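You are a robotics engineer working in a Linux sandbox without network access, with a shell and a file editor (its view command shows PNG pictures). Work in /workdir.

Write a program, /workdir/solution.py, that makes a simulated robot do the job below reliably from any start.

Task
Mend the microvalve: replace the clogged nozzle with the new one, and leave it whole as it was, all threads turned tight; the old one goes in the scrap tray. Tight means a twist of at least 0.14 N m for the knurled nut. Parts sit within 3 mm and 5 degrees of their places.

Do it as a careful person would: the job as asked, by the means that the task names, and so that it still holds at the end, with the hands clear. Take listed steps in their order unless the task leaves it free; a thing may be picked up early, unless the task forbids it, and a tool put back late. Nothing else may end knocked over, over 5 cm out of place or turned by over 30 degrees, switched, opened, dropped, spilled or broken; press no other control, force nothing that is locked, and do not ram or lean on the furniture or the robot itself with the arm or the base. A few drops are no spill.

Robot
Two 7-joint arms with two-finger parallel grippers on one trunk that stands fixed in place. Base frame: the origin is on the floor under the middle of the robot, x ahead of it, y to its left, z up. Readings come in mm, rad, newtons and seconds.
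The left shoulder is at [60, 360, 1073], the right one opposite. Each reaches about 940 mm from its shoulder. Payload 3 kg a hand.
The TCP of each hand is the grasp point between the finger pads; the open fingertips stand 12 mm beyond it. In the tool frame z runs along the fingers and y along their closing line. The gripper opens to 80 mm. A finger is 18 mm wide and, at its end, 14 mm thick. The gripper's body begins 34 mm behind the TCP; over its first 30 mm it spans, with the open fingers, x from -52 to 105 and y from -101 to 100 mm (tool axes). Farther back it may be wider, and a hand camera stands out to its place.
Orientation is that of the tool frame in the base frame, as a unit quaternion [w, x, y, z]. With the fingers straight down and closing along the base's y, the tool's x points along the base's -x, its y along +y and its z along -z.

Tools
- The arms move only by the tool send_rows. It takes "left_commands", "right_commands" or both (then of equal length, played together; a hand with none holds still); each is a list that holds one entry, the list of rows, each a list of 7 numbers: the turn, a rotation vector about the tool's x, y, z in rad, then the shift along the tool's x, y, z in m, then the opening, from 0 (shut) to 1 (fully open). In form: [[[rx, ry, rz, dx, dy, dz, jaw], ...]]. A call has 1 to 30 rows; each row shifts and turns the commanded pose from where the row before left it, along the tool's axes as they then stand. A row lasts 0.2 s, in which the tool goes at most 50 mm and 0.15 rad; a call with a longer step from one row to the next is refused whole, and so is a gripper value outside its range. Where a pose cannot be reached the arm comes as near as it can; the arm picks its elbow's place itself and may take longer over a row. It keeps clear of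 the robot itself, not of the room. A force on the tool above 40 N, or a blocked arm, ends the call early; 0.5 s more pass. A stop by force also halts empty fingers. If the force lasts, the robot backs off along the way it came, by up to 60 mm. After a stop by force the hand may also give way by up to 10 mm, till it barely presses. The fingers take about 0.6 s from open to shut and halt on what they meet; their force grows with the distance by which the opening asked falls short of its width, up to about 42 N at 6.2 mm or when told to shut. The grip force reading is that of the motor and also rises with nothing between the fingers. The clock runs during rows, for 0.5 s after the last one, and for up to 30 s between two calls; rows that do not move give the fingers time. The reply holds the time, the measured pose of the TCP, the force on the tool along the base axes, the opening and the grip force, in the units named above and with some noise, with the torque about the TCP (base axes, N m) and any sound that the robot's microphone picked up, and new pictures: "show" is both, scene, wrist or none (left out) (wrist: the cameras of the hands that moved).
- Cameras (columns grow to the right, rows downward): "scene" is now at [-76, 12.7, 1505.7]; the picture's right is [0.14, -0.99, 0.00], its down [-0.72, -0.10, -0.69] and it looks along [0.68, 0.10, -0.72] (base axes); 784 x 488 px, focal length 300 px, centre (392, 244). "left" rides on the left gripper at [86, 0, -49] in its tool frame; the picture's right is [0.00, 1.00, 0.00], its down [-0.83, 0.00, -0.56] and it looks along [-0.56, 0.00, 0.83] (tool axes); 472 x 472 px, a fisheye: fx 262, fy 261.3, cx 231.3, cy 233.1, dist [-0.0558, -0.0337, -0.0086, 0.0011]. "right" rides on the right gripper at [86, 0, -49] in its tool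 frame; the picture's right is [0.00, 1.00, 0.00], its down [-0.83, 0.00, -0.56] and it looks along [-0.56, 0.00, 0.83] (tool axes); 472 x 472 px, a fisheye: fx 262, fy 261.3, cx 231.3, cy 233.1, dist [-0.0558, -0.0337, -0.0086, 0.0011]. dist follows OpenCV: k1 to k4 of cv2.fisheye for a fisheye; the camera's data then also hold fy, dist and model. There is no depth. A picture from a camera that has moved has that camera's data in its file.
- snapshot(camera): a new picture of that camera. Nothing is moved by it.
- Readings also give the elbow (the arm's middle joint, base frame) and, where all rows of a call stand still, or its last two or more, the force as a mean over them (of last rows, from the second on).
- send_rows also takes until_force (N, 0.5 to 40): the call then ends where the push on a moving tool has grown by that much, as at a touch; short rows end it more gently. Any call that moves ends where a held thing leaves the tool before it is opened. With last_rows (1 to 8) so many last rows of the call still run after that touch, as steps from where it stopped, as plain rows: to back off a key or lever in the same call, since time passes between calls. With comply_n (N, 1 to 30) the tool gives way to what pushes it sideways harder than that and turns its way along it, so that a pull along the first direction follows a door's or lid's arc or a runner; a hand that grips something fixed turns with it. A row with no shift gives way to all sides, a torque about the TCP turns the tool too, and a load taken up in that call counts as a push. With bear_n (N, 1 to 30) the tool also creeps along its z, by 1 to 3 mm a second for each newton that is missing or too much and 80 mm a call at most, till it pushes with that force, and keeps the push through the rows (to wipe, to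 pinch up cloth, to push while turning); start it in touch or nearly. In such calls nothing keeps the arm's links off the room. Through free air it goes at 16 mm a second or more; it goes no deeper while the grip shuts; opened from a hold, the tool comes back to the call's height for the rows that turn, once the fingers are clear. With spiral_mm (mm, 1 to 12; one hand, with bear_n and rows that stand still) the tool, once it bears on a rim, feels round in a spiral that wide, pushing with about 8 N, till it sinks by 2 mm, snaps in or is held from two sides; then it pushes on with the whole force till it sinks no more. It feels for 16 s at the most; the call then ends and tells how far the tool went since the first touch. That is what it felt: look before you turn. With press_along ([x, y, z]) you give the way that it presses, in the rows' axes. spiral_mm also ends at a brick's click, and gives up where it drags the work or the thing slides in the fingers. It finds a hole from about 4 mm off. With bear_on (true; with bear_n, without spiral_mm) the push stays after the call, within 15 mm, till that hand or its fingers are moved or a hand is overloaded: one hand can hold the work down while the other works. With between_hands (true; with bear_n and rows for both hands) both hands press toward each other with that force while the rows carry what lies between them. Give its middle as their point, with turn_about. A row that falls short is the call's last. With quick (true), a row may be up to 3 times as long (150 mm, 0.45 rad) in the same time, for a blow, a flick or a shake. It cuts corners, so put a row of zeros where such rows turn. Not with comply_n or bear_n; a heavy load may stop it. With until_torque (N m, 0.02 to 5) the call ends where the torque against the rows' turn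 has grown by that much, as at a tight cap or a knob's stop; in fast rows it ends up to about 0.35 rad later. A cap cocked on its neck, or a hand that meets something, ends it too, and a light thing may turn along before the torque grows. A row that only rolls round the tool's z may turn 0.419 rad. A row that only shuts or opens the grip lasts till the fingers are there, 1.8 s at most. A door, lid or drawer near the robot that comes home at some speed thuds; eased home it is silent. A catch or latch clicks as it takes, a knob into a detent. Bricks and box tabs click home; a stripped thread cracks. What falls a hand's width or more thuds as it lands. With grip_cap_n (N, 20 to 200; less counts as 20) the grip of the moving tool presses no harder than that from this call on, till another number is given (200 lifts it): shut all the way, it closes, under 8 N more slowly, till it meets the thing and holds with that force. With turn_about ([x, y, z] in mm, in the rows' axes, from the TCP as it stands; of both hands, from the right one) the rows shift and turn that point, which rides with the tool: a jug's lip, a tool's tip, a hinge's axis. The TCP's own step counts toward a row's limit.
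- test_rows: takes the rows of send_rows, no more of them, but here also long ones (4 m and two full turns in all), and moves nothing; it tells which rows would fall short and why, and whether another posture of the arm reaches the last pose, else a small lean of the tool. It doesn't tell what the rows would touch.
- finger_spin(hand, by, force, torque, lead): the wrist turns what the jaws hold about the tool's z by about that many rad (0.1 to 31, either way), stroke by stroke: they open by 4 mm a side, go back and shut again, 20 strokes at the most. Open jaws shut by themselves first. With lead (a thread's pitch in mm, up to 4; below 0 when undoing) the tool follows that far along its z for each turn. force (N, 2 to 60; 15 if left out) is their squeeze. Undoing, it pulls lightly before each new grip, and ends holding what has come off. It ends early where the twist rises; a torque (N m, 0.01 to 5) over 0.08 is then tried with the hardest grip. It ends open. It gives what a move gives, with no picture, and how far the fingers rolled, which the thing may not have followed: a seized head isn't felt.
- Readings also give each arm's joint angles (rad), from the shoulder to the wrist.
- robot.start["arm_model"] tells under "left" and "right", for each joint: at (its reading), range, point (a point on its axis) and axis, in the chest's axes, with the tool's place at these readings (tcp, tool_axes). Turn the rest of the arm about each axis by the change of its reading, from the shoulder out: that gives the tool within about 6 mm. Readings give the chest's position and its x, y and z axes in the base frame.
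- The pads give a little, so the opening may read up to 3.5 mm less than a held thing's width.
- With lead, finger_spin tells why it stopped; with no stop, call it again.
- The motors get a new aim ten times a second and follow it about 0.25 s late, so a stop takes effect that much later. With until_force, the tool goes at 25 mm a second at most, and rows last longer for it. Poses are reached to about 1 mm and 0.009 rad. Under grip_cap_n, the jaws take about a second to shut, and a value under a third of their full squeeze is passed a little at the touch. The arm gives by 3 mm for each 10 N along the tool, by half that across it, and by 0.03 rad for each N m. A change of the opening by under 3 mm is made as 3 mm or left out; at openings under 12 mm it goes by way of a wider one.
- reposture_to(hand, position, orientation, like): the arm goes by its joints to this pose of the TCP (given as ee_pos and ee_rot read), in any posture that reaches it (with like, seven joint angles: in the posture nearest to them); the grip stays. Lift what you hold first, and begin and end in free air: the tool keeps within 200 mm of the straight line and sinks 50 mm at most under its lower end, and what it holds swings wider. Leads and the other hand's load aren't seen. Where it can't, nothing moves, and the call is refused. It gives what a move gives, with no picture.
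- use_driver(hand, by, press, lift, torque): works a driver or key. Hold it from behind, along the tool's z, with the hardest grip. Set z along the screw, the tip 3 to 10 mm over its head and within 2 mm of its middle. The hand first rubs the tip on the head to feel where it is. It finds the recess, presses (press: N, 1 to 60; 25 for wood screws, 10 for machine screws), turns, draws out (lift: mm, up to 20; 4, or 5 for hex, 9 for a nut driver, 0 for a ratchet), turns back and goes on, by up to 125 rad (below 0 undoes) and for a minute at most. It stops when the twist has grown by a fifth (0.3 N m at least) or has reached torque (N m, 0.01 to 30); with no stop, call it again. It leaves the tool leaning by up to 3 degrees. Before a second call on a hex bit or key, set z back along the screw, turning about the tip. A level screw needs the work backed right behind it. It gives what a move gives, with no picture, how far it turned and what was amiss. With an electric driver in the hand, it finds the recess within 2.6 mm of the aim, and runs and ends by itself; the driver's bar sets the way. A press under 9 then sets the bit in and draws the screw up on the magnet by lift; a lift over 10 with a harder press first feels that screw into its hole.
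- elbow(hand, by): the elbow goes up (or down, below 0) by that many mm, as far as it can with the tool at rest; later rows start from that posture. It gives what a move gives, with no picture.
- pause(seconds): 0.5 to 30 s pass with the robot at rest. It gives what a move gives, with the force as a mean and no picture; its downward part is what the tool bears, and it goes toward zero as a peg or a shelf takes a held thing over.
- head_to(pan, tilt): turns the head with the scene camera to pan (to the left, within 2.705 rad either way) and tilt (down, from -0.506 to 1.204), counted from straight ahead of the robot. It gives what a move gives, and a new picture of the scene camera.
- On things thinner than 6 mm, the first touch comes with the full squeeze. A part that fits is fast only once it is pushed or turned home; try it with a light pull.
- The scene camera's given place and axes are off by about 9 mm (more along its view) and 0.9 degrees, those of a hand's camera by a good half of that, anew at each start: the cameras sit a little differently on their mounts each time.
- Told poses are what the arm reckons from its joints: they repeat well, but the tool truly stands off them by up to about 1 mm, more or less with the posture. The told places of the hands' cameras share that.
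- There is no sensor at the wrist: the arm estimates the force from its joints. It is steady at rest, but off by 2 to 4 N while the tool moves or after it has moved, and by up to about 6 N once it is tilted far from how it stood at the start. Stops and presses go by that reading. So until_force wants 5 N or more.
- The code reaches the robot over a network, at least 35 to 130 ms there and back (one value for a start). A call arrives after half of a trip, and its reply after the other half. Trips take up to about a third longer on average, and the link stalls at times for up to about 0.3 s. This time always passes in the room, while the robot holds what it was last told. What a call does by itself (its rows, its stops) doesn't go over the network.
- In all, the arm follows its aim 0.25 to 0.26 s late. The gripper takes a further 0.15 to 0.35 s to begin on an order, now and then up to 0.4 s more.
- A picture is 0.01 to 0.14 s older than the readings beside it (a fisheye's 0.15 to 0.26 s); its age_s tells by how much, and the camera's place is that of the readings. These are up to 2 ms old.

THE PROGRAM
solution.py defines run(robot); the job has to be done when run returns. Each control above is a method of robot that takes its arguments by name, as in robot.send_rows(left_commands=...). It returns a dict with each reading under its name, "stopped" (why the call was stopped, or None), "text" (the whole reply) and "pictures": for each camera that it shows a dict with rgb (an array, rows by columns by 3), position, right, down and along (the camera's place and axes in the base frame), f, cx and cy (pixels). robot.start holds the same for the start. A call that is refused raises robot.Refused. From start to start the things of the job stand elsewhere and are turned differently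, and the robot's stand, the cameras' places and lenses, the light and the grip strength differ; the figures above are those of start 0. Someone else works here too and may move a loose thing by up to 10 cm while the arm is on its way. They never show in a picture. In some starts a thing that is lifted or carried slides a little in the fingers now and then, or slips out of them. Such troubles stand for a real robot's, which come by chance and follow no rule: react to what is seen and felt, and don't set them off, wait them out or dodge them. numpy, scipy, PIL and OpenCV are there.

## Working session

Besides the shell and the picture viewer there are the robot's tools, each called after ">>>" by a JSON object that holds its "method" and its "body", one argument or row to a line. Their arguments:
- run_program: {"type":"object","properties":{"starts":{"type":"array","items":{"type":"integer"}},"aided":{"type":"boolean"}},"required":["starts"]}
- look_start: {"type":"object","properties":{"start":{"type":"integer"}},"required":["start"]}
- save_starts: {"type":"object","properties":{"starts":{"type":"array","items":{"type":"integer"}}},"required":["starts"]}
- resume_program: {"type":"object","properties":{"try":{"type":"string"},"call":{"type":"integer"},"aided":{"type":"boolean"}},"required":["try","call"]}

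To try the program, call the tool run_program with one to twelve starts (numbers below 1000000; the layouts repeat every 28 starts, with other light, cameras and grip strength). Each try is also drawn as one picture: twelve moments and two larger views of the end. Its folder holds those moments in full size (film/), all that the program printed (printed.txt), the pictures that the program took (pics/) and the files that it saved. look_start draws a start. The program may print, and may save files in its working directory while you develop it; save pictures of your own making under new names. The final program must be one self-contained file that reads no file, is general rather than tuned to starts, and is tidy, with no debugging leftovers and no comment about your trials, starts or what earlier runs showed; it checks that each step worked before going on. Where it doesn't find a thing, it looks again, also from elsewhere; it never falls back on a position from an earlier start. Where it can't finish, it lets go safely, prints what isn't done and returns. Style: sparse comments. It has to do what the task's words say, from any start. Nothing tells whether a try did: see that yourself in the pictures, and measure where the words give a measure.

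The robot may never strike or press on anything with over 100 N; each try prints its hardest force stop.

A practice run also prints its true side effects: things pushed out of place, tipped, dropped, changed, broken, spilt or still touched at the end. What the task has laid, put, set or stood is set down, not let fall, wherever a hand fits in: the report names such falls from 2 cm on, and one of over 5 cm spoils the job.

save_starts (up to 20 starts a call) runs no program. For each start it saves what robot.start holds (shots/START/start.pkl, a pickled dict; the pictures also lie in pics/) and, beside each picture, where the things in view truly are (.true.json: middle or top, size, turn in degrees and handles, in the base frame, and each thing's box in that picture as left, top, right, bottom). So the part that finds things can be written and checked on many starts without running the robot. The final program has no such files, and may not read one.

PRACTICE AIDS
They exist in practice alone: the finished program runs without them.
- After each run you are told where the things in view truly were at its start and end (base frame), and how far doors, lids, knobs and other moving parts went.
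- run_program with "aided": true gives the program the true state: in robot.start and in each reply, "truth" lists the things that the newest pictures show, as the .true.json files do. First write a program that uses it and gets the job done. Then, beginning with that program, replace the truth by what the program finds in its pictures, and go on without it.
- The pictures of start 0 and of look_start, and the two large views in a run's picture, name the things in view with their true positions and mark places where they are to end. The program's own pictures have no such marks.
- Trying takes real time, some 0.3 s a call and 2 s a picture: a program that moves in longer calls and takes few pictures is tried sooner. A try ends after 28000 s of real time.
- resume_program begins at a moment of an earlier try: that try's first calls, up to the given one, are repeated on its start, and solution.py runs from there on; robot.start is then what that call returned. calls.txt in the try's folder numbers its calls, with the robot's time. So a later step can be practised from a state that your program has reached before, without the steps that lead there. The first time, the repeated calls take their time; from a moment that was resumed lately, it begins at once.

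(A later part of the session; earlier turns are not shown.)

View /workdir/ov0.png

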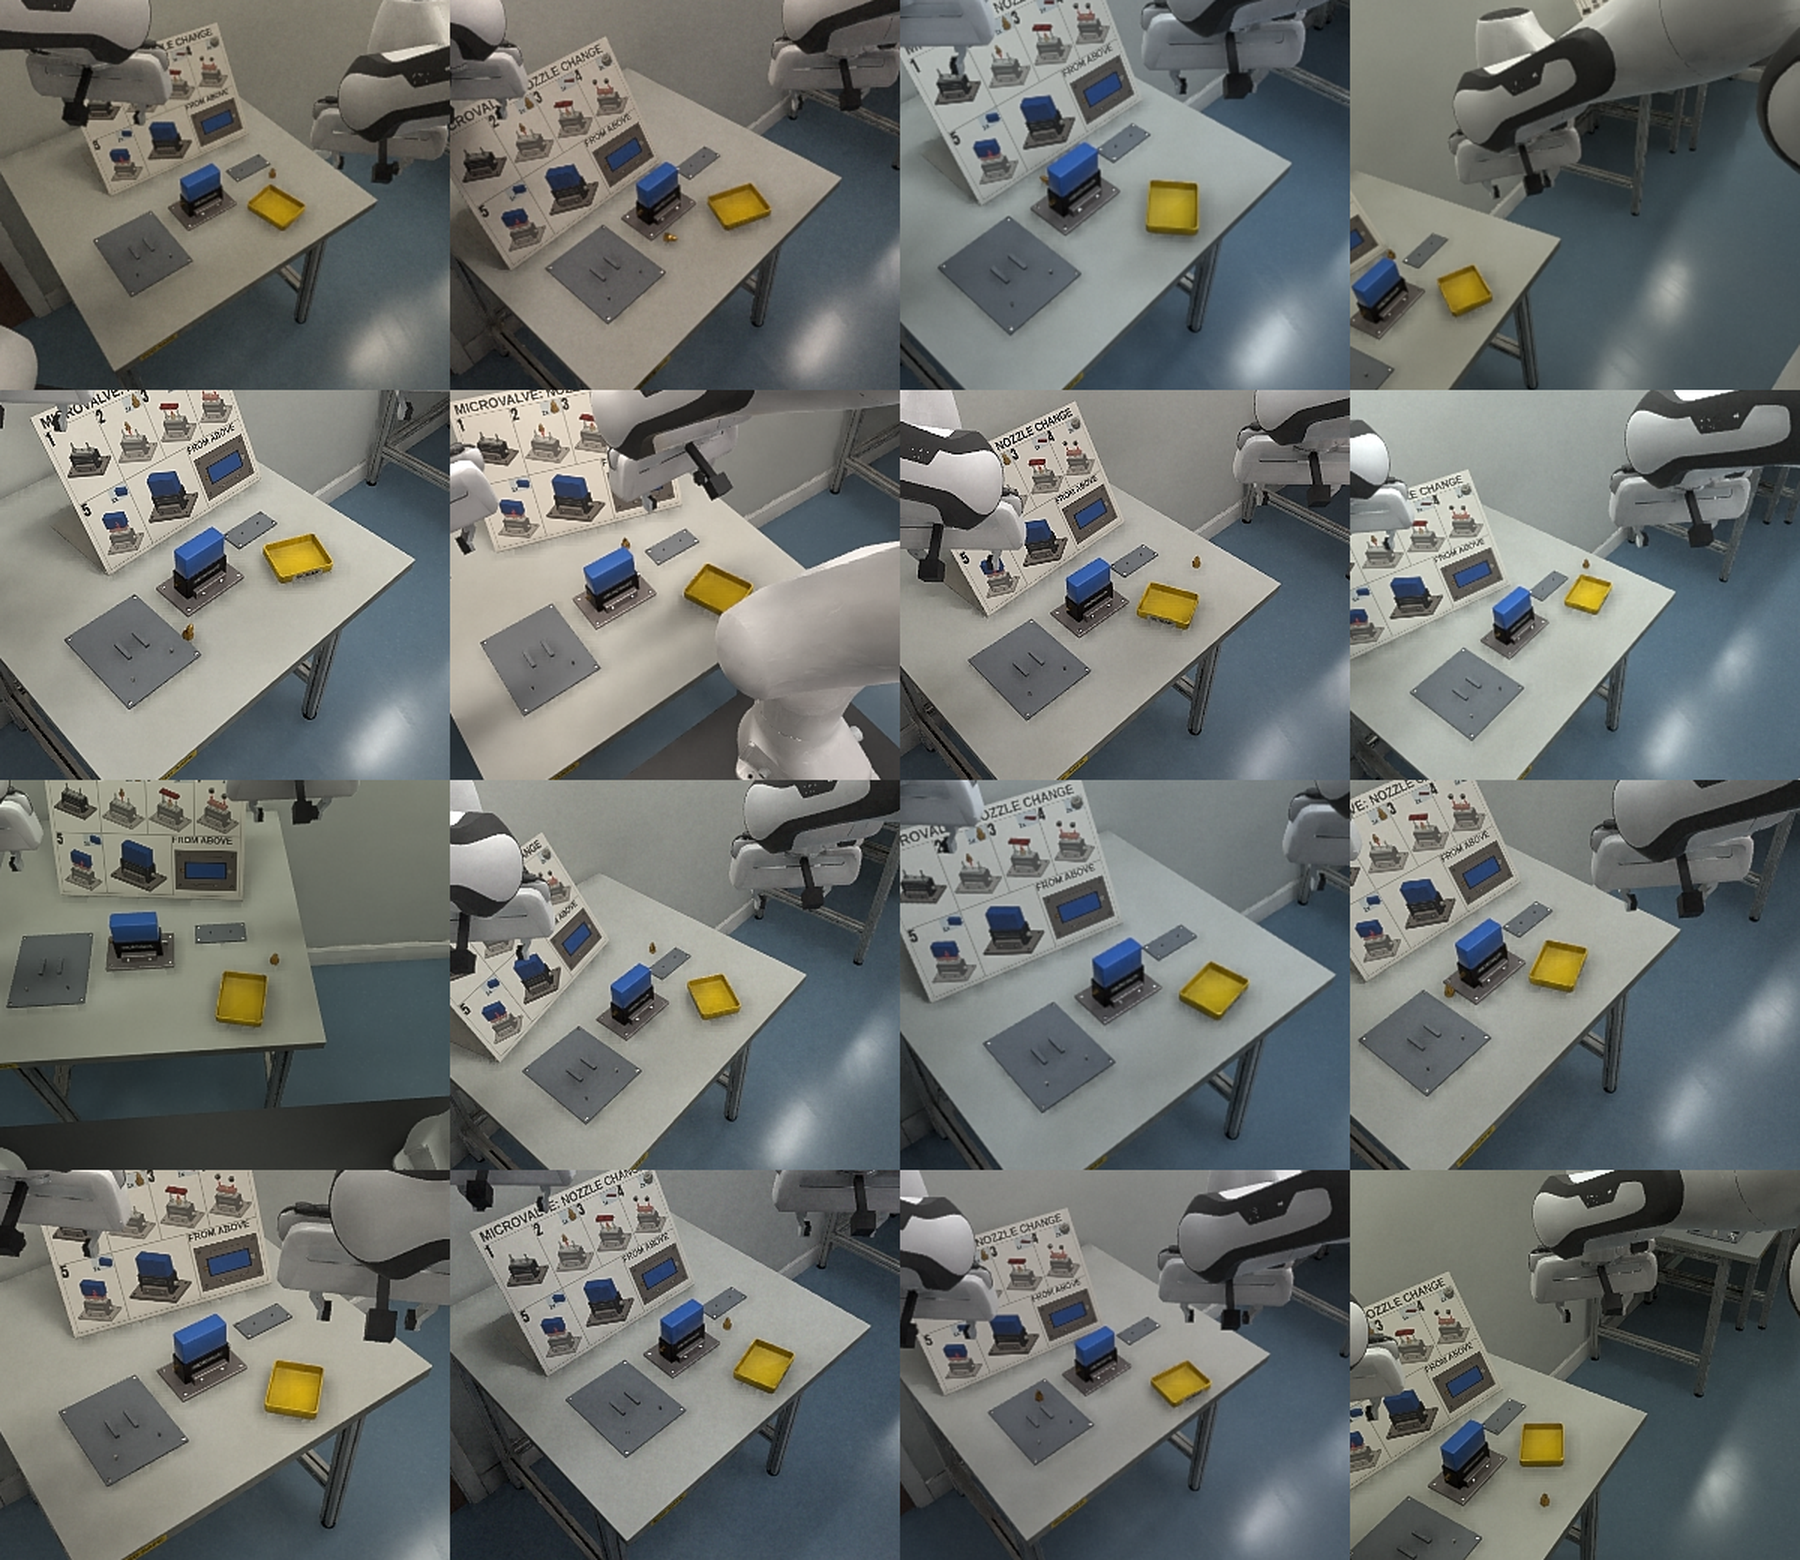

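View /workdir/ov1.png

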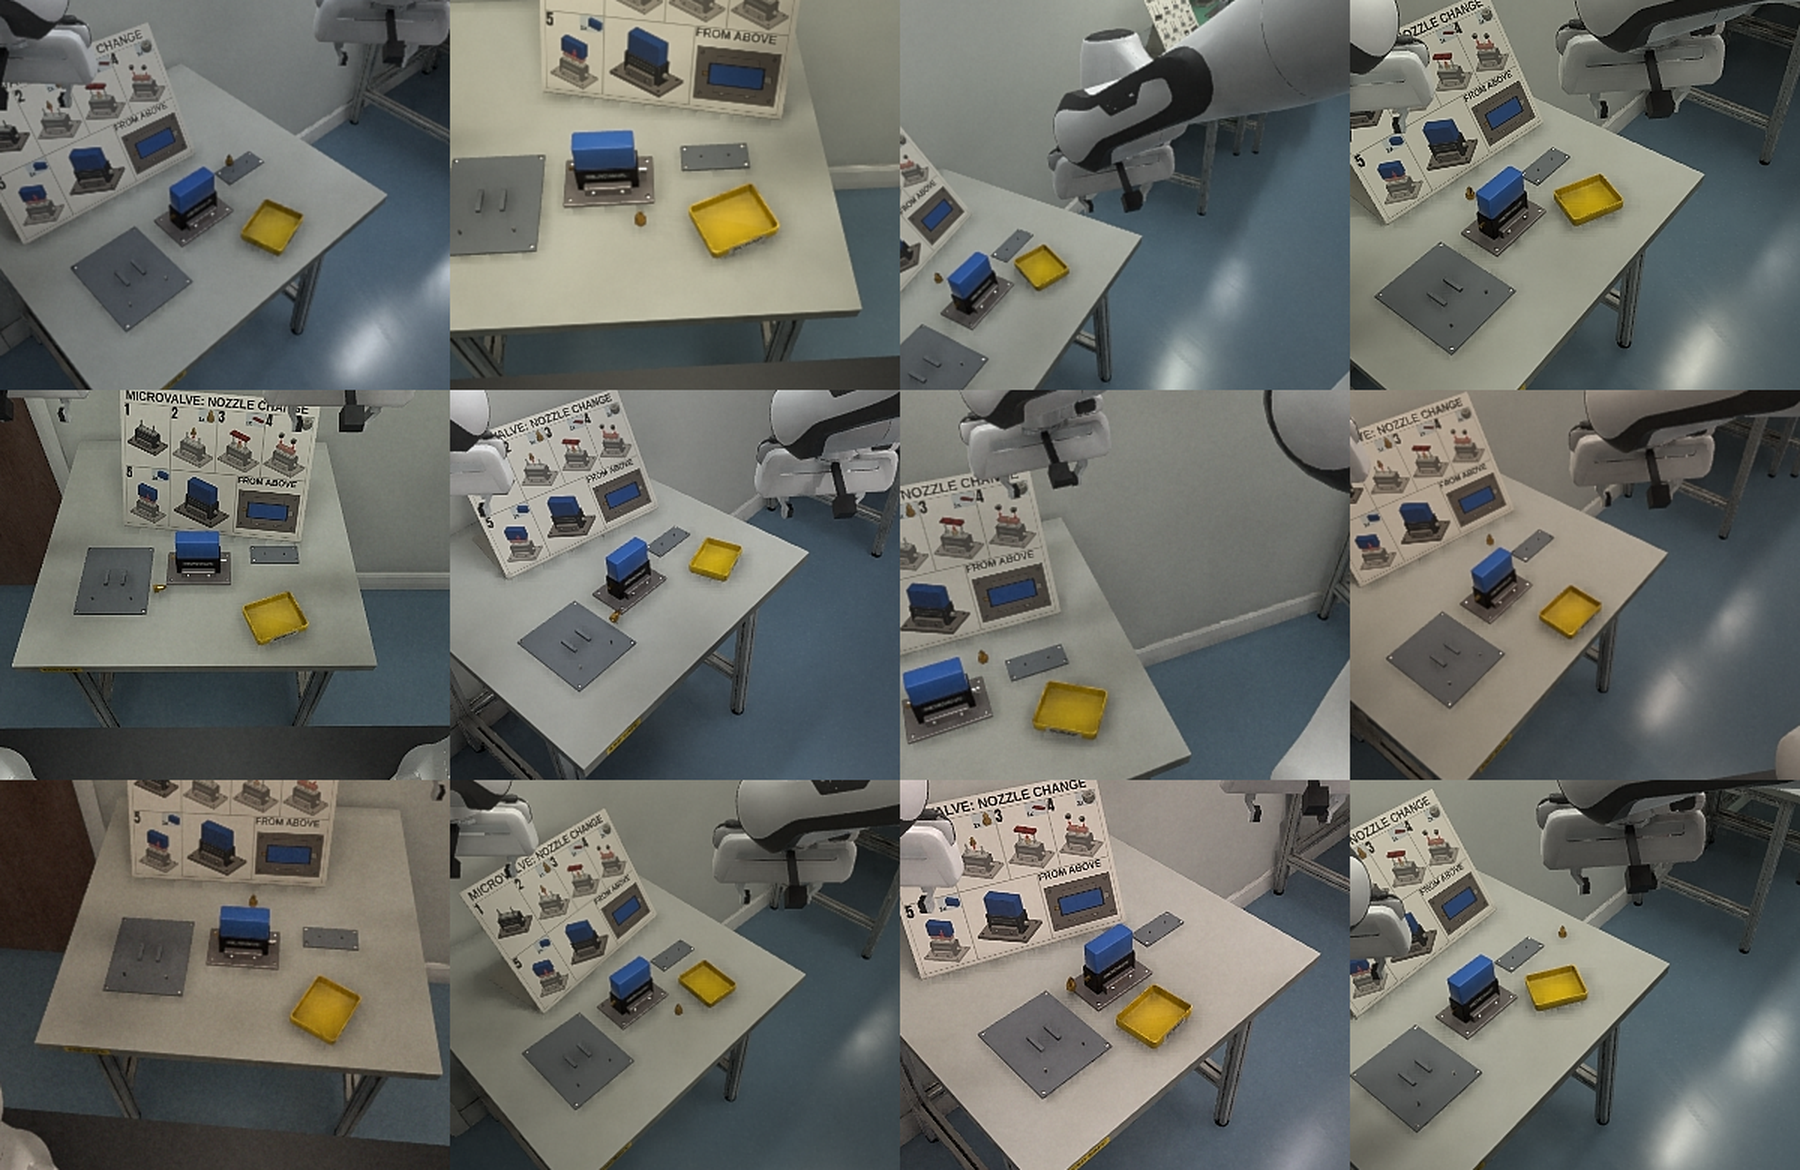

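```bash
cd /workdir; mkdir -p dev; cat > dev/base.py <<'E'
import numpy as np, cv2, pickle, time
from scipy.spatial.transform import Rotation as Rot
from PIL import Image
np.set_printoptions(precision=2, suppress=True, linewidth=160)

def down(yaw, tilt=0.0):
    """yaw: heading in which the camera looks; tilt: fingers lean toward that heading (deg)"""
    return (Rot.from_euler('z', yaw, degrees=True) * Rot.from_euler('y', -tilt, degrees=True)).as_matrix() @ np.diag([-1., 1, -1])

class Arm:
    def __init__(s, robot, side):
        s.robot, s.side = robot, side
        s.take(robot.start); s.jaw = s.gap / 80; s.n=0
        if s.jaw>0.98: s.jaw=1.0
    def take(s, r):
        s.r = r
        s.p = np.array(r[s.side + '_ee_pos'], float)
        w, x, y, z = r[s.side + '_ee_rot']
        s.R = Rot.from_quat([x, y, z, w]).as_matrix()
        s.f = np.array(r[s.side + '_force']); s.gap = r[s.side + '_finger_gap']
        s.t = np.array(r[s.side + '_wrist_torque']); s.q=np.array(r[s.side+'_joint angles']); s.gf=r[s.side+'_gripper_force']
        return r
    def rows(s, p, R, step=40, astep=0.14, jaw=None):
        if jaw is not None: s.jaw = jaw
        rv = Rot.from_matrix(s.R.T @ R).as_rotvec()
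        n = int(max(1, np.ceil(np.linalg.norm(p - s.p) / step), np.ceil(np.linalg.norm(rv) / astep)))
        out = []
        for i in range(n):
            Ri = s.R @ Rot.from_rotvec(rv * i / n).as_matrix()
            out.append([*(rv / n), *(Ri.T @ (p - s.p) / n / 1000), s.jaw])
        return [[float(v) for v in r] for r in out]
    def send(s, rows, **k):
        r = s.take(s.robot.send_rows(**{s.side + '_commands': [rows]}, **k))
        return r
    def go(s, p, R=None, step=40, jaw=None, tag='', **k):
        p = np.array(p, float); R = s.R if R is None else R
        rows = s.rows(p, R, step, jaw=jaw)
        for i in range(0, len(rows), 30):
            r = s.send(rows[i:i + 30], **k)
            if r['stopped']: break
        print('go',tag, s.side, p, '->', s.p, 'err', s.p - p, 'rot', np.degrees(Rot.from_matrix(R.T @ s.R).as_rotvec()), 'f', s.f, 't',s.t,'gap', s.gap, s.gf, 'stop', r['stopped'], 'T',r['time'])
        return r
    def grip(s, jaw, **k):
        s.jaw=jaw
        r=s.send([[0,0,0,0,0,0,jaw]], **k)
        print('grip',jaw,s.gap,s.gf,s.p,s.f,r['stopped'])
        return r
    def snap(s, name=None, cam=None):
        cam=cam or s.side
        r = s.robot.snapshot(camera=cam)
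        pic = r['pictures'][cam]
        if name:
            d=dict(pic); d['p']=s.p; d['R']=s.R; d['truth']=r.get('truth'); d['gap']=s.gap
            pickle.dump(d, open(name + '.pkl', 'wb'))
        return pic
    def cam_to(s, c, R, **k):
        return s.go(np.array(c) - R @ np.array([86., 0, -49]), R, **k)
E
cat dev/base.py > solution.py; cat >> solution.py <<'E'

def run(robot):
    L=Arm(robot,'left'); A=Arm(robot,'right')
    print(robot.start.get('truth'))
    L.go([450,450,1100],down(0))
    n=np.array([-.89,0,.45]); u=np.array([.45,0,.89]); c=np.array([769,88,853.])
    R=down(0,29)
    A.go([450,-50,1050],down(0))
    A.cam_to(c+n*260,R); A.snap('l0')
    print(A.r['text'])
    k=1
    for h,y in [(60,130),(60,45),(60,-45),(60,-130),(-50,-130),(-50,0),(-50,130)]:
        A.cam_to(c+n*150+u*h+[0,y,0],R); A.snap(f'l{k}'); k+=1
    A.go([560,40,1000],R)
    for yaw in (0,45,90,-45,-90):
        A.go([523,40,880],down(yaw)); A.snap(f'v{yaw}')
        print(A.q)
    A.go([523,40,880],down(0))
    A.go([523,250,880],down(0)); A.snap('p0')
    A.go([523,250,790],down(0)); A.snap('p1')
    A.go([523,250,880],down(0))
    A.go([543,-120,880],down(0)); A.snap('q0')
    A.go([543,-120,790],down(0)); A.snap('q1')
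    A.go([543,-120,900],down(0))
E
```

```text
(no output)
```

>>> {"method": "run_program", "body": {
  "starts": [24],
  "aided": true
}}

```text
start 24: the program ran to its end; ended at 48 s after 40 calls; force stops 0; side effects: none; picture: runs/004_start24/film.png
truly, at the start (base frame, mm): nozzle middle [645.0, 29.0, 734.0], turned -106.0 degrees; nozzle hood middle [523.0, 40.0, 802.0], turned -90.0 degrees; scrap top [392.0, -115.0, 724.0], turned -29.0 degrees; scrap tray middle [392.0, -115.0, 731.0], turned -29.0 degrees; leaflet middle [798.0, 88.0, 853.0], turned -90.0 degrees
truly, at the end (base frame, mm): nozzle middle [645.0, 29.0, 734.0], turned -106.0 degrees; nozzle hood middle [523.0, 40.0, 802.0], turned -90.0 degrees; scrap top [392.0, -115.0, 724.0], turned -29.0 degrees; scrap tray middle [392.0, -115.0, 731.0], turned -29.0 degrees; leaflet middle [798.0, 88.0, 853.0], turned -90.0 degrees
75.1] err [-0.87  0.9   0.26] rot [ 0.36 -0.07  0.02] f [-1.4 -1.5  0.6] t [-0.22  0.09  0.22] gap 79.9 0.0 stop None T 18.9
go  right [ 560.   40. 1000.] -> [561.5  39.5 999.1] err [ 1.5 -0.5 -0.9] rot [-0.22 -0.07  0.06] f [-0.4 -0.5  0.2] t [-0.08 -0.05  0.37] gap 79.9 0.1 stop None T 22.1
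go  right [523.  40. 880.] -> [522.1  40.6 880.5] err [-0.9  0.6  0.5] rot [-0.11 -0.11 -0.23] f [-0.8 -0.8  0.4] t [-0.03  0.08  0.43] gap 79.9 0.1 stop None T 23.6
[ 0.38  0.47  0.34  1.98 -0.23  0.73  0.86]
go  right [523.  40. 880.] -> [523.2  38.4 879.3] err [ 0.2 -1.6 -0.7] rot [-0.04  0.11  0.08] f [ 0.  -0.8  0.3] t [-0.09  0.12  0.25] gap 79.9 0.0 stop None T 26.3
[ 0.26  0.49  0.47  1.98 -0.32  0.74  0.14]
go  right [523.  40. 880.] -> [523.   40.6 880.3] err [0.  0.6 0.3] rot [ 0.08  0.08 -0.16] f [ 0.8 -0.8  0.4] t [-0.17  0.08  0.08] gap 79.9 0.1 stop None T 28.3
[ 0.12  0.54  0.63  1.97 -0.45  0.78 -0.57]
go  right [523.  40. 880.] -> [523.1  40.4 880.5] err [0.1 0.4 0.5] rot [-0.11  0.04  0.39] f [ 0.2 -0.2 -0.1] t [-0.19 -0.09  0.19] gap 79.9 0.0 stop None T 32.4
[ 0.52  0.45  0.2   1.98 -0.13  0.72  1.59]
go  right [523.  40. 880.] -> [522.8  39.4 879.4] err [-0.2 -0.6 -0.6] rot [ 0.16  0.   -0.32] f [-1.1 -0.9 -0.2] t [-0.05 -0.09  0.07] gap 79.9 0.0 stop None T 34.6
[ 1.15  0.49 -0.46  1.98  0.32  0.74  2.07]
go  right [523.  40. 880.] -> [523.   40.2 880.1] err [0.  0.2 0.1] rot [ 0.11 -0.11 -0.23] f [ 0.2 -0.2  0.2] t [-0.25  0.04  0.31] gap 79.9 0.1 stop None T 37.8
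go  right [523. 250. 880.] -> [524.2 250.3 881.1] err [1.2 0.3 1.1] rot [0.   0.11 0.23] f [ 0.3 -0.9  1.3] t [-0.1   0.    0.24] gap 79.9 0.1 stop None T 39.6
go  right [523. 250. 790.] -> [522.8 250.2 790.2] err [-0.2  0.2  0.2] rot [-0.23  0.11  0.11] f [-0.1 -0.6 -0.1] t [-0.33  0.11  0.14] gap 79.9 0.0 stop None T 41.0
go  right [523. 250. 880.] -> [523.2 249.6 879.2] err [ 0.2 -0.4 -0.8] rot [ 0.23 -0.11  0.23] f [-0.9 -1.3 -1.4] t [-0.04 -0.05  0.23] gap 79.9 0.1 stop None T 42.6
go  right [ 543. -120.  880.] -> [ 544.2 -120.6  879.3] err [ 1.2 -0.6 -0.7] rot [-0.23 -0.11 -0.11] f [-1.6 -0.9 -0.3] t [-0.02 -0.03  0.14] gap 79.9 0.0 stop None T 45.2
go  right [ 543. -120.  790.] -> [ 542.3 -119.8  790.1] err [-0.7  0.2  0.1] rot [0.   0.11 0.  ] f [-1.4  0.3  0.9] t [-0.24 -0.2   0.28] gap 79.9 0.0 stop None T 46.6
go  right [ 543. -120.  900.] -> [ 543.7 -119.4  900.5] err [0.7 0.6 0.5] rot [0.   0.11 0.  ] f [ 0.2 -0.2 -0.2] t [-0.07 -0.02  0.32] gap 79.9 0.1 stop None T 48.0
```

```bash
cd /workdir; ls runs/004_start24 runs/004_start24/pics; head -c 4000 runs/004_start24/printed.txt; cat runs/004_start24/calls.txt | head -20
cat > dev/mont.py <<'E'
import sys,pickle,numpy as np,cv2
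from PIL import Image
# usage: mont.py out scale cols files...  (env CROP=x0,y0,x1,y1)
import os
out,sc,cols=sys.argv[1],float(sys.argv[2]),int(sys.argv[3])
ims=[]
for f in sys.argv[4:]:
    a=pickle.load(open(f,'rb'))['rgb'] if f.endswith('pkl') else np.array(Image.open(f).convert('RGB'))
    if os.environ.get('CROP'):
        x0,y0,x1,y1=map(int,os.environ['CROP'].split(',')); a=a[y0:y1,x0:x1]
    if os.environ.get('FLIP'): a=a[::-1,::-1]
    if os.environ.get('GAM'): a=(255*(a/255.)**float(os.environ['GAM'])).astype(np.uint8)
    a=cv2.resize(np.ascontiguousarray(a),None,fx=sc,fy=sc,interpolation=cv2.INTER_CUBIC)
    cv2.putText(a,'/'.join(f.split('/')[-2:])[-34:],(4,14),0,0.5,(255,0,255),1)
    ims.append(a)
H=max(i.shape[0] for i in ims);W=max(i.shape[1] for i in ims)
ims=[np.pad(i,((0,H-i.shape[0]),(0,W-i.shape[1]),(0,0))) for i in ims]
while len(ims)%cols: ims.append(np.zeros_like(ims[0]))
Image.fromarray(np.vstack([np.hstack(ims[i:i+cols]) for i in range(0,len(ims),cols)])).save(out)
E
cd runs/004_start24; FLIP=1 python3 ../../dev/mont.py ../../a.png 1.5 2 l1.pkl l2.pkl l3.pkl l4.pkl; FLIP=1 python3 ../../dev/mont.py ../../b.png 1.5 2 l0.pkl l5.pkl l6.pkl l7.pkl
```

```text
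runs/004_start24:
calls.txt
film
film.png
l0.pkl
l1.pkl
l2.pkl
l3.pkl
l4.pkl
l5.pkl
l6.pkl
l7.pkl
p0.pkl
p1.pkl
pics
printed.txt
q0.pkl
q1.pkl
solution.py
v-45.pkl
v-90.pkl
v0.pkl
v45.pkl
v90.pkl

runs/004_start24/pics:
000_left.json
000_left.png
000_right.json
000_right.png
000_scene.json
000_scene.png
005_right.json
005_right.png
007_right.json
007_right.png
009_right.json
009_right.png
012_right.json
012_right.png
014_right.json
014_right.png
016_right.json
016_right.png
019_right.json
019_right.png
021_right.json
021_right.png
025_right.json
025_right.png
027_right.json
027_right.png
030_right.json
030_right.png
032_right.json
032_right.png
035_right.json
035_right.png
039_right.json
039_right.png
041_right.json
041_right.png
045_right.json
045_right.png
047_right.json
047_right.png
[{'name': 'nozzle', 'centre': [645.0, 29.0, 734.0], 'size': [17.0, 20.0, 29.0], 'yaw': -106.0, 'tilt': 0, 'foot_top_z': [720.0, 749.0]}, {'name': 'nozzle hood', 'centre': [523.0, 40.0, 802.0], 'size': [90.0, 34.0, 48.0], 'yaw': -90.0, 'tilt': 0, 'foot_top_z': [778.0, 826.0]}, {'name': 'scrap', 'top': [392.0, -115.0, 724.0], 'size': [104.0, 84.0], 'yaw': -29.0}, {'name': 'scrap tray', 'centre': [392.0, -115.0, 731.0], 'size': [110.0, 90.0, 22.0], 'yaw': -29.0, 'tilt': 0, 'foot_top_z': [720.0, 742.0]}, {'name': 'leaflet', 'centre': [798.0, 88.0, 853.0], 'size': [420.0, 193.0, 265.0], 'yaw': -90.0, 'tilt': 0, 'foot_top_z': [720.0, 985.0]}]
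go  left [ 450.  450. 1100.] -> [ 450.1  450.3 1099.3] err [ 0.1  0.3 -0.7] rot [0.11 0.   0.11] f [ 0.5 -0.6  1.7] t [ 0.04  0.02 -0.12] gap 79.9 0.1 stop None T 2.0
go  right [ 450.  -50. 1050.] -> [ 449.8  -49.2 1049.9] err [-0.2  0.8 -0.1] rot [0.23 0.11 0.  ] f [ 1.2 -0.4  0.6] t [-0.07  0.18  0.12] gap 79.9 0.1 stop None T 4.0
go  right [636.57  88.   968.84] -> [636.6  87.7 970.1] err [ 0.03 -0.3   1.26] rot [-0.19  0.04  0.17] f [-0.8 -1.9  0. ] t [-0.12 -0.03  0.37] gap 79.9 0.0 stop None T 6.2
time: 6.2
left_ee_pos: [450.5, 450.4, 1099.5]
left_ee_rot: [0.0, 0.0, 1.0, 0.0]
left_force: [-0.2, 1.0, 0.7]
left_wrist_torque: [-0.14, -0.05, -0.07]
left_finger_gap: 79.9
left_gripper_force: 0.1
left_joint angles: [-0.019, -0.482, -0.187, 2.473, -0.094, 1.145, -0.145]
left_elbow: [-15.0, 373.9, 1390.9]
right_ee_pos: [636.6, 87.7, 970.1]
right_ee_rot: [0.25, 0.001, 0.968, 0.002]
right_force: [-0.8, -1.9, 0.0]
right_wrist_torque: [-0.12, -0.03, 0.37]
right_finger_gap: 79.9
right_gripper_force: 0.0
right_joint angles: [0.527, 0.515, 0.187, 1.73, -0.731, 0.616, 1.222]
right_elbow: [247.9, -233.0, 1307.9]
right joints allow a turn about the tool's z of: [1.745, -5.061]
chest position: [0.3, 0.4, 1073.0]
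chest axes: [[1.0, 0.0001, -0.0001], [-0.0001, 1.0, -0.0001], [0.0001, 0.0001, 1.0]]
head pan, tilt: [0.093, 0.967]
go  right [761.47 218.   972.74] -> [737.9 192.2 972.6] err [-23.57 -25.8   -0.14] rot [-0.08 -0.07  0.14] f [-0.7 -0.3  0.1] t [-0.36  0.06  0.24] gap 79.9 0.1 stop None T 8.2
go  right [761.47 133.   972.74] -> [761.8 134.1 972.8] err [0.33 1.1  0.06] rot [ 0.11 -0.07 -0.03] f [-1.7 -1.5  0.4] t [-0.22 -0.05  0.37] gap 79.9 0.0 stop None T 10.2
go  right [761.47  43.   972.74] -> [761.2  42.8 972.6] err [-0.27 -0.2  -0.14] rot [ 0.   -0.18  0.  ] f [-0.4 -0.2  0.1] t [-0.39 -0.01  0.08] gap 79.9 0.1 stop None T 11.7
go  right [761.47 -42.   972.74] -> [761.8 -42.1 972.8] err [ 0.33 -0.1   0.06] rot [0.   0.18 0.  ] f [-1.2 -0.9  0.7] t [-0.16  0.    0.1 ] gap 79.9 0.1 stop None T 13.3
go  right [711.97 -42.   874.84] -> [712.4 -42.9 875.4] err [ 0.43 -0.9   0.56] rot [ 0.08  0.04 -0.14] f [-2.  -1.   0.9] t [-0.25 -0.11  0.21] gap 79.9 0.1 stop None T 15.5
go  right [711.97  88.   874.84] -> [712.4  87.2 874.5] err [ 0.43 -0.8  -0.34] rot [-0.19  0.04  0.17] f [-0.3 -1.1 -0.3] t [-0.3  0.   0.1] gap 79.9 0.0 stop None T 17.1
go  right [711.97 218.   874.84] -> [711.1 218.9 875.1] err [-0.87  0.9   0.26] rot [ 0.36 -0.07  0.02] f [-1.4 -1.5  0.6] t [-0.22  0.09  0.22] gap 79.9 0.0 stop None T 18.9
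go  right [ 560.   40. 1000.] -> [561.5  39.5 999.1] err [ 1.5 -0.5 -0.9] rot [-0.22 -0.07  0.06] f [-0.4 -0.5  0.2] t [-0.08 -0.05  0.37] gap 79.9 0.1 stop None T 22.1
go  right [523.  40. 880.] -> [522.1  40.6 880.5] err [-0.9  0.6  0.5] rot [-0.11 -0.11 -0.23] f [-0.8 -0.8  0.4] t [-0.03  0.08  0.43] gap 79.9 0.1 stop None T 23.6
[ 0.38  0.47  0.34  1.98 -0.23  0.73  0.86]
go  right [523.  40. 880.] -> [523.2  38.4 879.3] err [ 0.2 -1.6 -0.7] rot [-0.04  0.11  0.08] f [ 0.  -0.8  0.3] t [-0.09  0.12  0.25] gap 79.9 0.0 stop None T 26.3
[ 0.26  0.49  0.47  1.98 -0.32  0.74  0.14]
go  right [523.  40. 880.] -> [523.   40.6 880.3] err [0.  0.6 0.3] rot [ 0.08  0.08 -0.16] f [ 0.8 -0.8  0.4] t [-0.17  0.08  0.08] gap 79.9 0.1 stop None T 28.3
[ 0.12  0.54  0.63  1.97 -0.45  0.78 -0.57]
go  rig1 2.0 s send_rows
2 4.0 s send_rows
3 6.2 s send_rows
4 6.3 s snapshot
5 8.2 s send_rows
6 8.3 s snapshot
7 10.2 s send_rows
8 10.3 s snapshot
9 11.7 s send_rows
10 11.9 s snapshot
11 13.3 s send_rows
12 13.4 s snapshot
13 15.5 s send_rows
14 15.6 s snapshot
15 17.1 s send_rows
16 17.2 s snapshot
17 18.9 s send_rows
18 19.1 s snapshot
19 22.1 s send_rows
20 23.6 s send_rows
```

View /workdir/a.png

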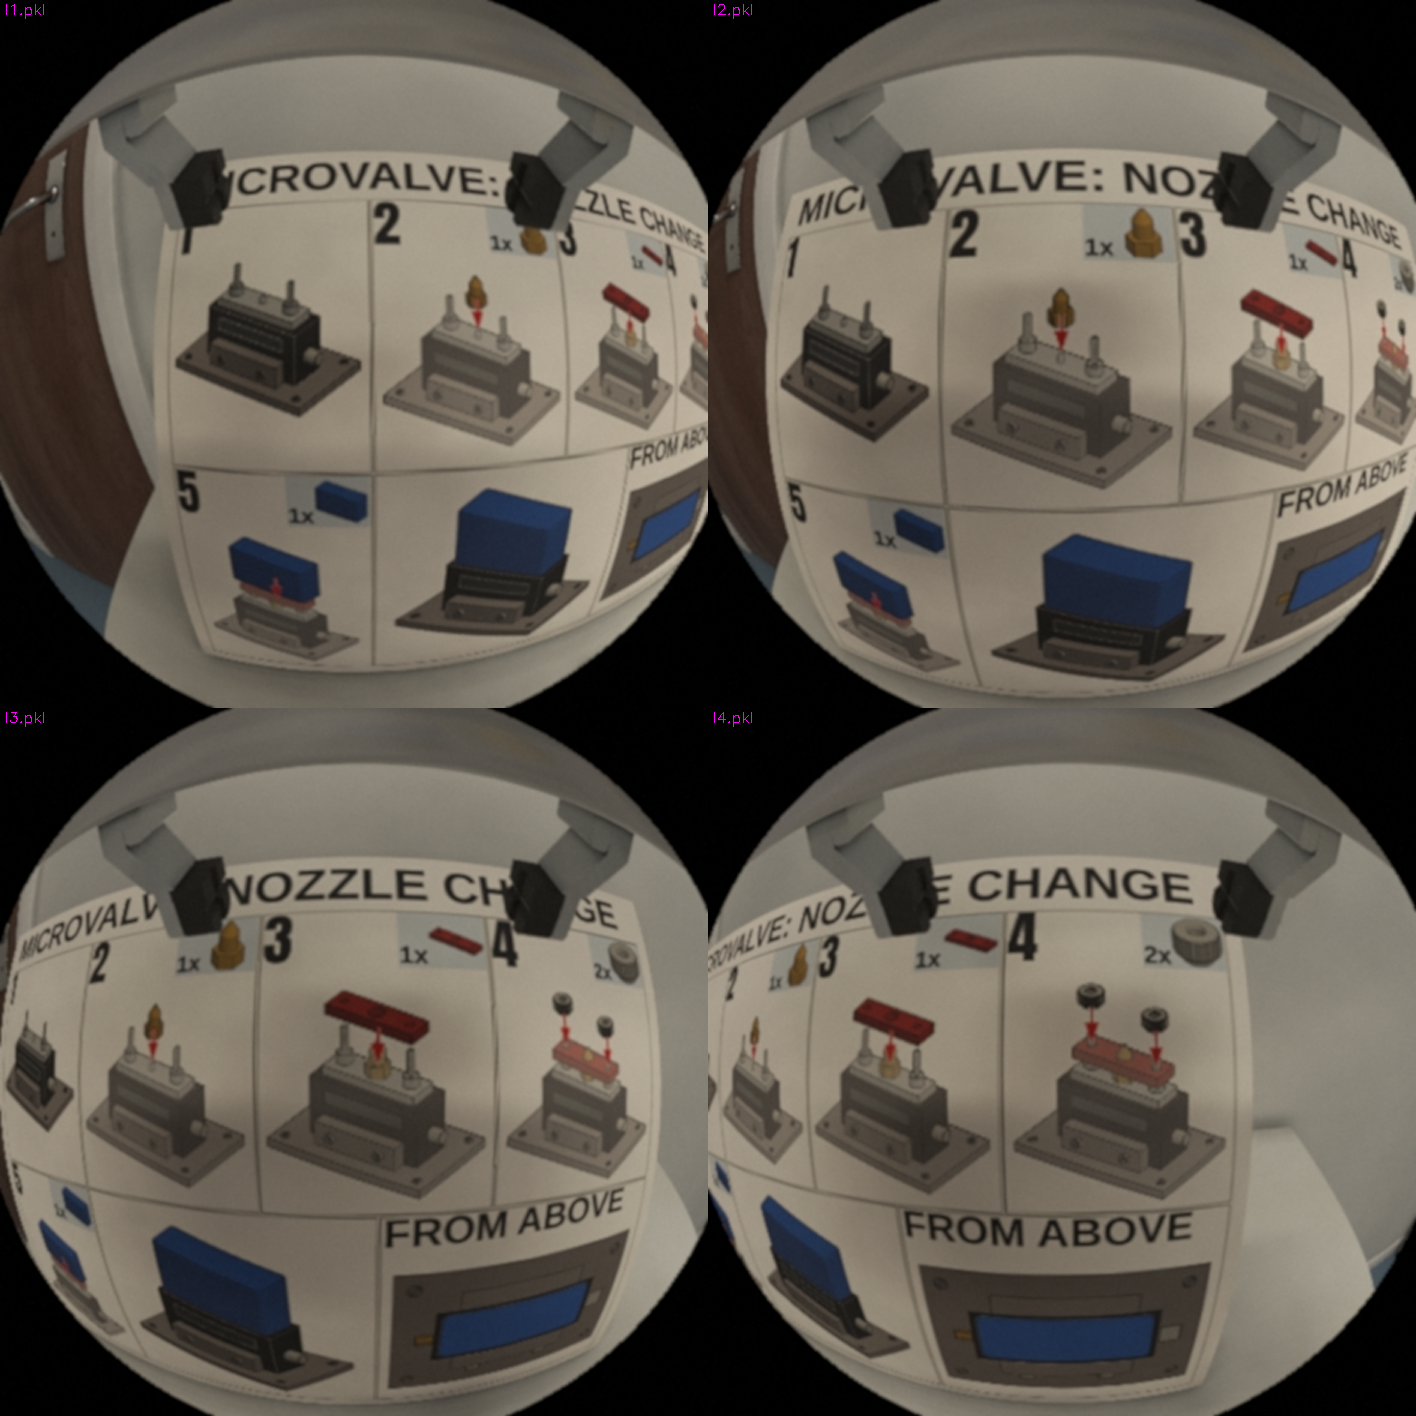

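View /workdir/b.png

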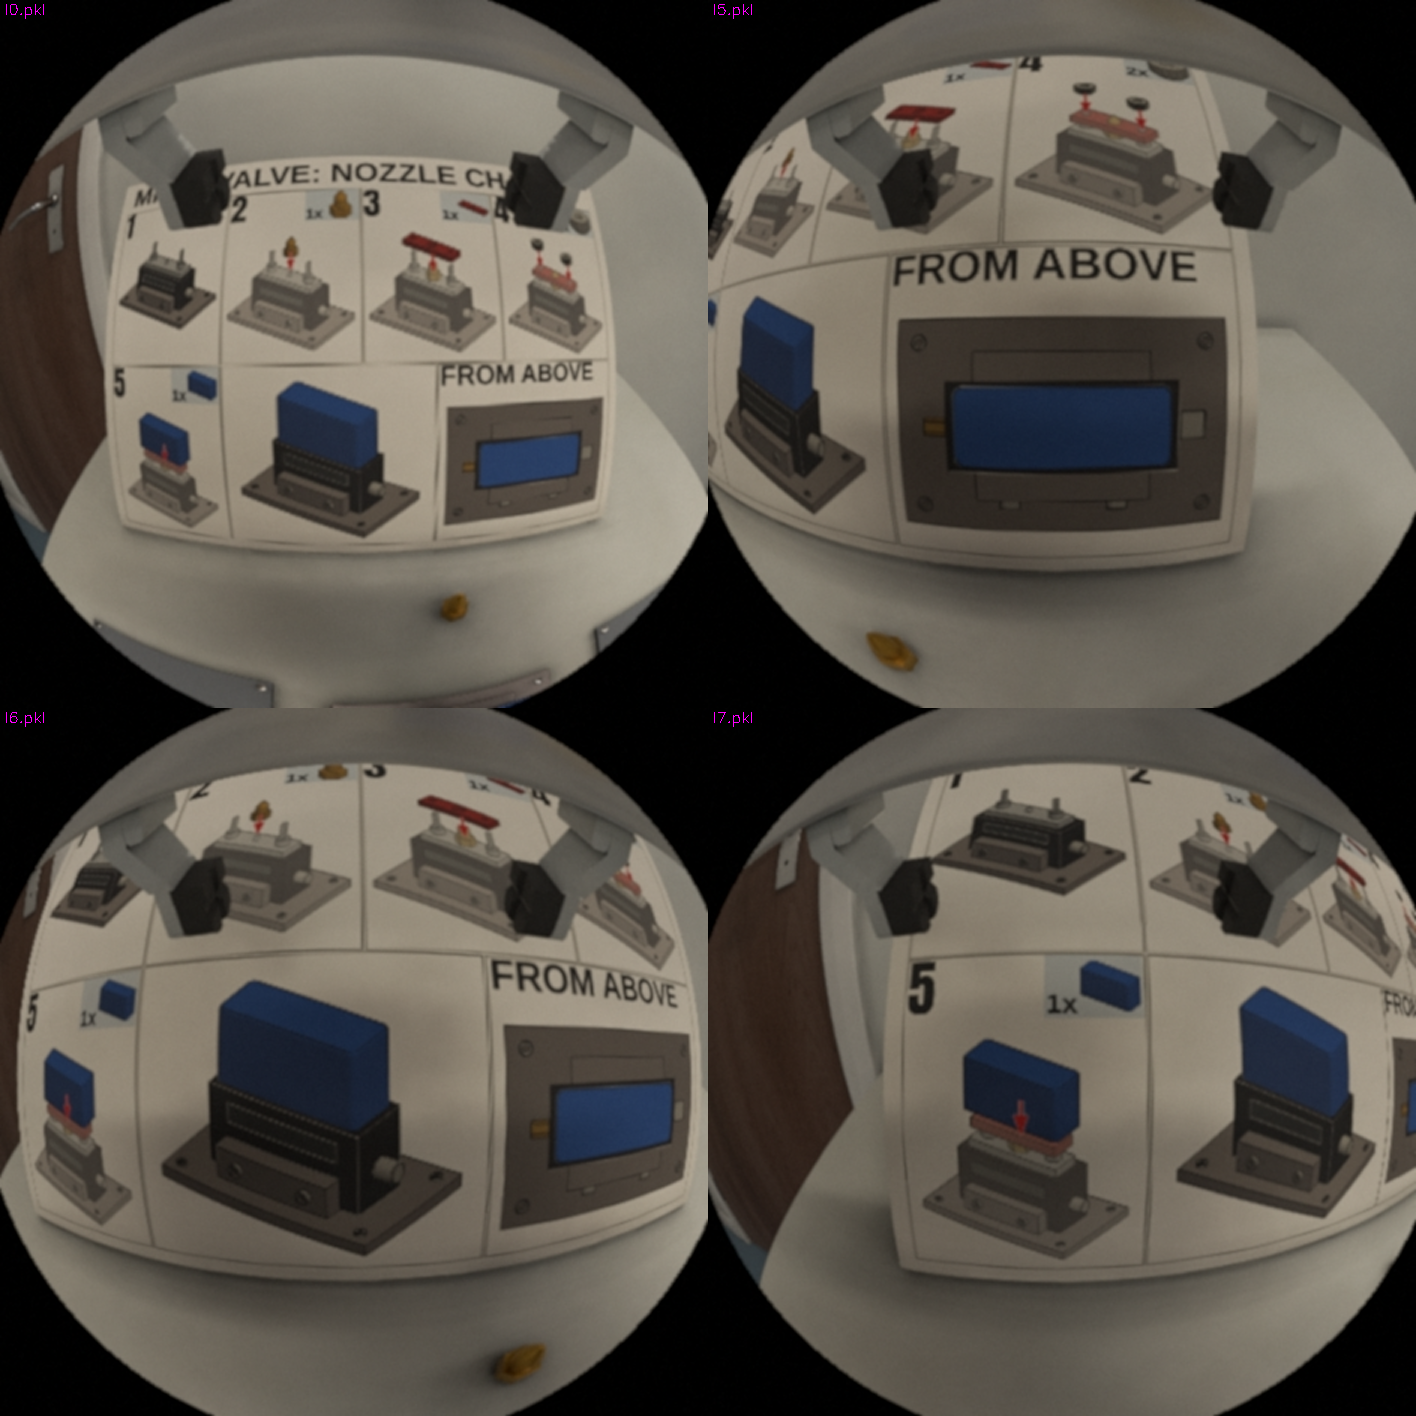

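```bash
cd /workdir/runs/004_start24; FLIP=1 python3 ../../dev/mont.py ../../a.png 1.2 3 v0.pkl v45.pkl v90.pkl p0.pkl p1.pkl q1.pkl
```

```text
(no output)
```

View /workdir/a.png

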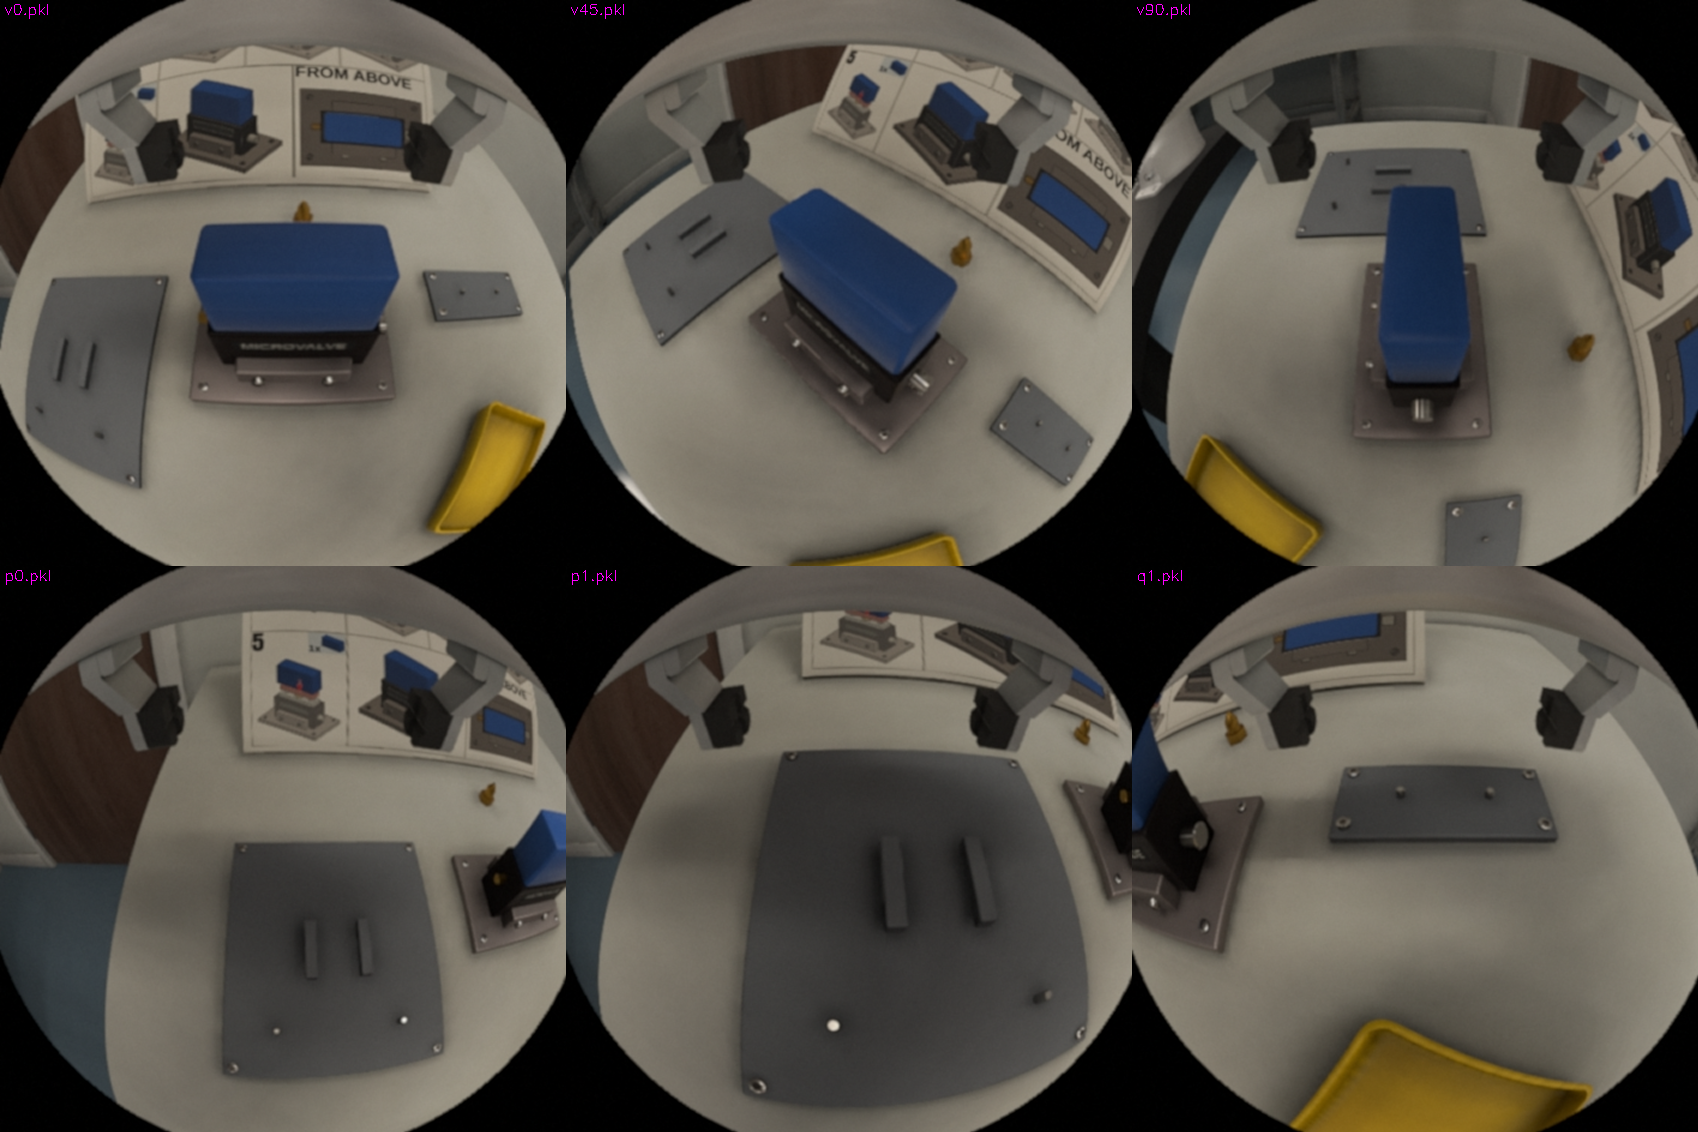

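```bash
cd /workdir; cat > dev/cam.py <<'E'
import numpy as np, cv2, pickle
from PIL import Image
np.set_printoptions(precision=2, suppress=True, linewidth=160)
def load(f): return pickle.load(open(f,'rb'))
def proj(pic,P):
    P=np.asarray(P,float)-pic['position']
    x,y,z=P@pic['right'],P@pic['down'],P@pic['along']
    if 'dist' not in pic: return np.stack([pic['cx']+pic['f']*x/z,pic['cy']+pic['f']*y/z],-1)
    r=np.hypot(x,y)+1e-9; th=np.arctan2(r,z); k=pic['dist']; t2=th*th
    d=th*(1+t2*(k[0]+t2*(k[1]+t2*(k[2]+t2*k[3]))))
    return np.stack([pic['cx']+pic['f']*d*x/r,pic['cy']+pic['fy']*d*y/r],-1)
def ray(pic,uv):
    uv=np.asarray(uv,float)
    x=(uv[...,0]-pic['cx'])/pic['f']; y=(uv[...,1]-pic['cy'])/pic.get('fy',pic['f'])
    if 'dist' in pic:
        d=np.hypot(x,y)+1e-9; th=d.copy(); k=pic['dist']
        for _ in range(20):
            t2=th*th; th=d/(1+t2*(k[0]+t2*(k[1]+t2*(k[2]+t2*k[3]))))
        v=np.stack([np.sin(th)*x/d,np.sin(th)*y/d,np.cos(th)],-1)
    else:
        v=np.stack([x,y,np.ones_like(x)],-1); v/=np.linalg.norm(v,axis=-1,keepdims=True)
    return v@np.array([pic['right'],pic['down'],pic['along']])
def ortho(pic,c,z,half,res,ax=((0,-1,0),(-1,0,0))):
    hx,hy=(half,half) if np.isscalar(half) else half
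    u,v=np.meshgrid(np.arange(-hx,hx,res),np.arange(-hy,hy,res))
    P=np.array([c[0],c[1],z])+u[...,None]*np.array(ax[0])+v[...,None]*np.array(ax[1])
    m=proj(pic,P).astype(np.float32)
    return cv2.remap(pic['rgb'],m[...,0],m[...,1],cv2.INTER_CUBIC)
def grid(im,half,res,step=10):
    hx,hy=(half,half) if np.isscalar(half) else half
    o=im.copy()
    for t in range(-1000,1001,step):
        x=int(round((t+hx)/res)); y=int(round((t+hy)/res))
        col=(255,0,255) if t%(5*step)==0 else (0,255,255)
        cv2.line(o,(x,0),(x,o.shape[0]),col,1); cv2.line(o,(0,y),(o.shape[1],y),col,1)
    o=cv2.addWeighted(o,.25,im,.75,0)
    for t in range(-1000,1001,2*step):
        x=int(round((t+hx)/res)); y=int(round((t+hy)/res))
        cv2.putText(o,str(t),(x,10),0,.35,(255,255,0),1);cv2.putText(o,str(t),(0,y),0,.35,(255,255,0),1)
    return o
def gam(a,g=.6): return (255*(a/255.)**g).astype(np.uint8)
E
cat > t.py <<'E'
import sys; sys.path.insert(0,'dev')
from cam import *
D='runs/004_start24/'
a=[grid(gam(ortho(load(D+f+'.pkl'),(523,240),726,110,.35)),110,.35) for f in ('p0','p1')]
b=[grid(gam(ortho(load(D+f+'.pkl'),(523,-140),726,110,.35)),110,.35) for f in ('q0','q1')]
Image.fromarray(np.vstack([np.hstack(a),np.hstack(b)])).save('a.png')
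E
python3 t.py
```

```text
(no output)
```

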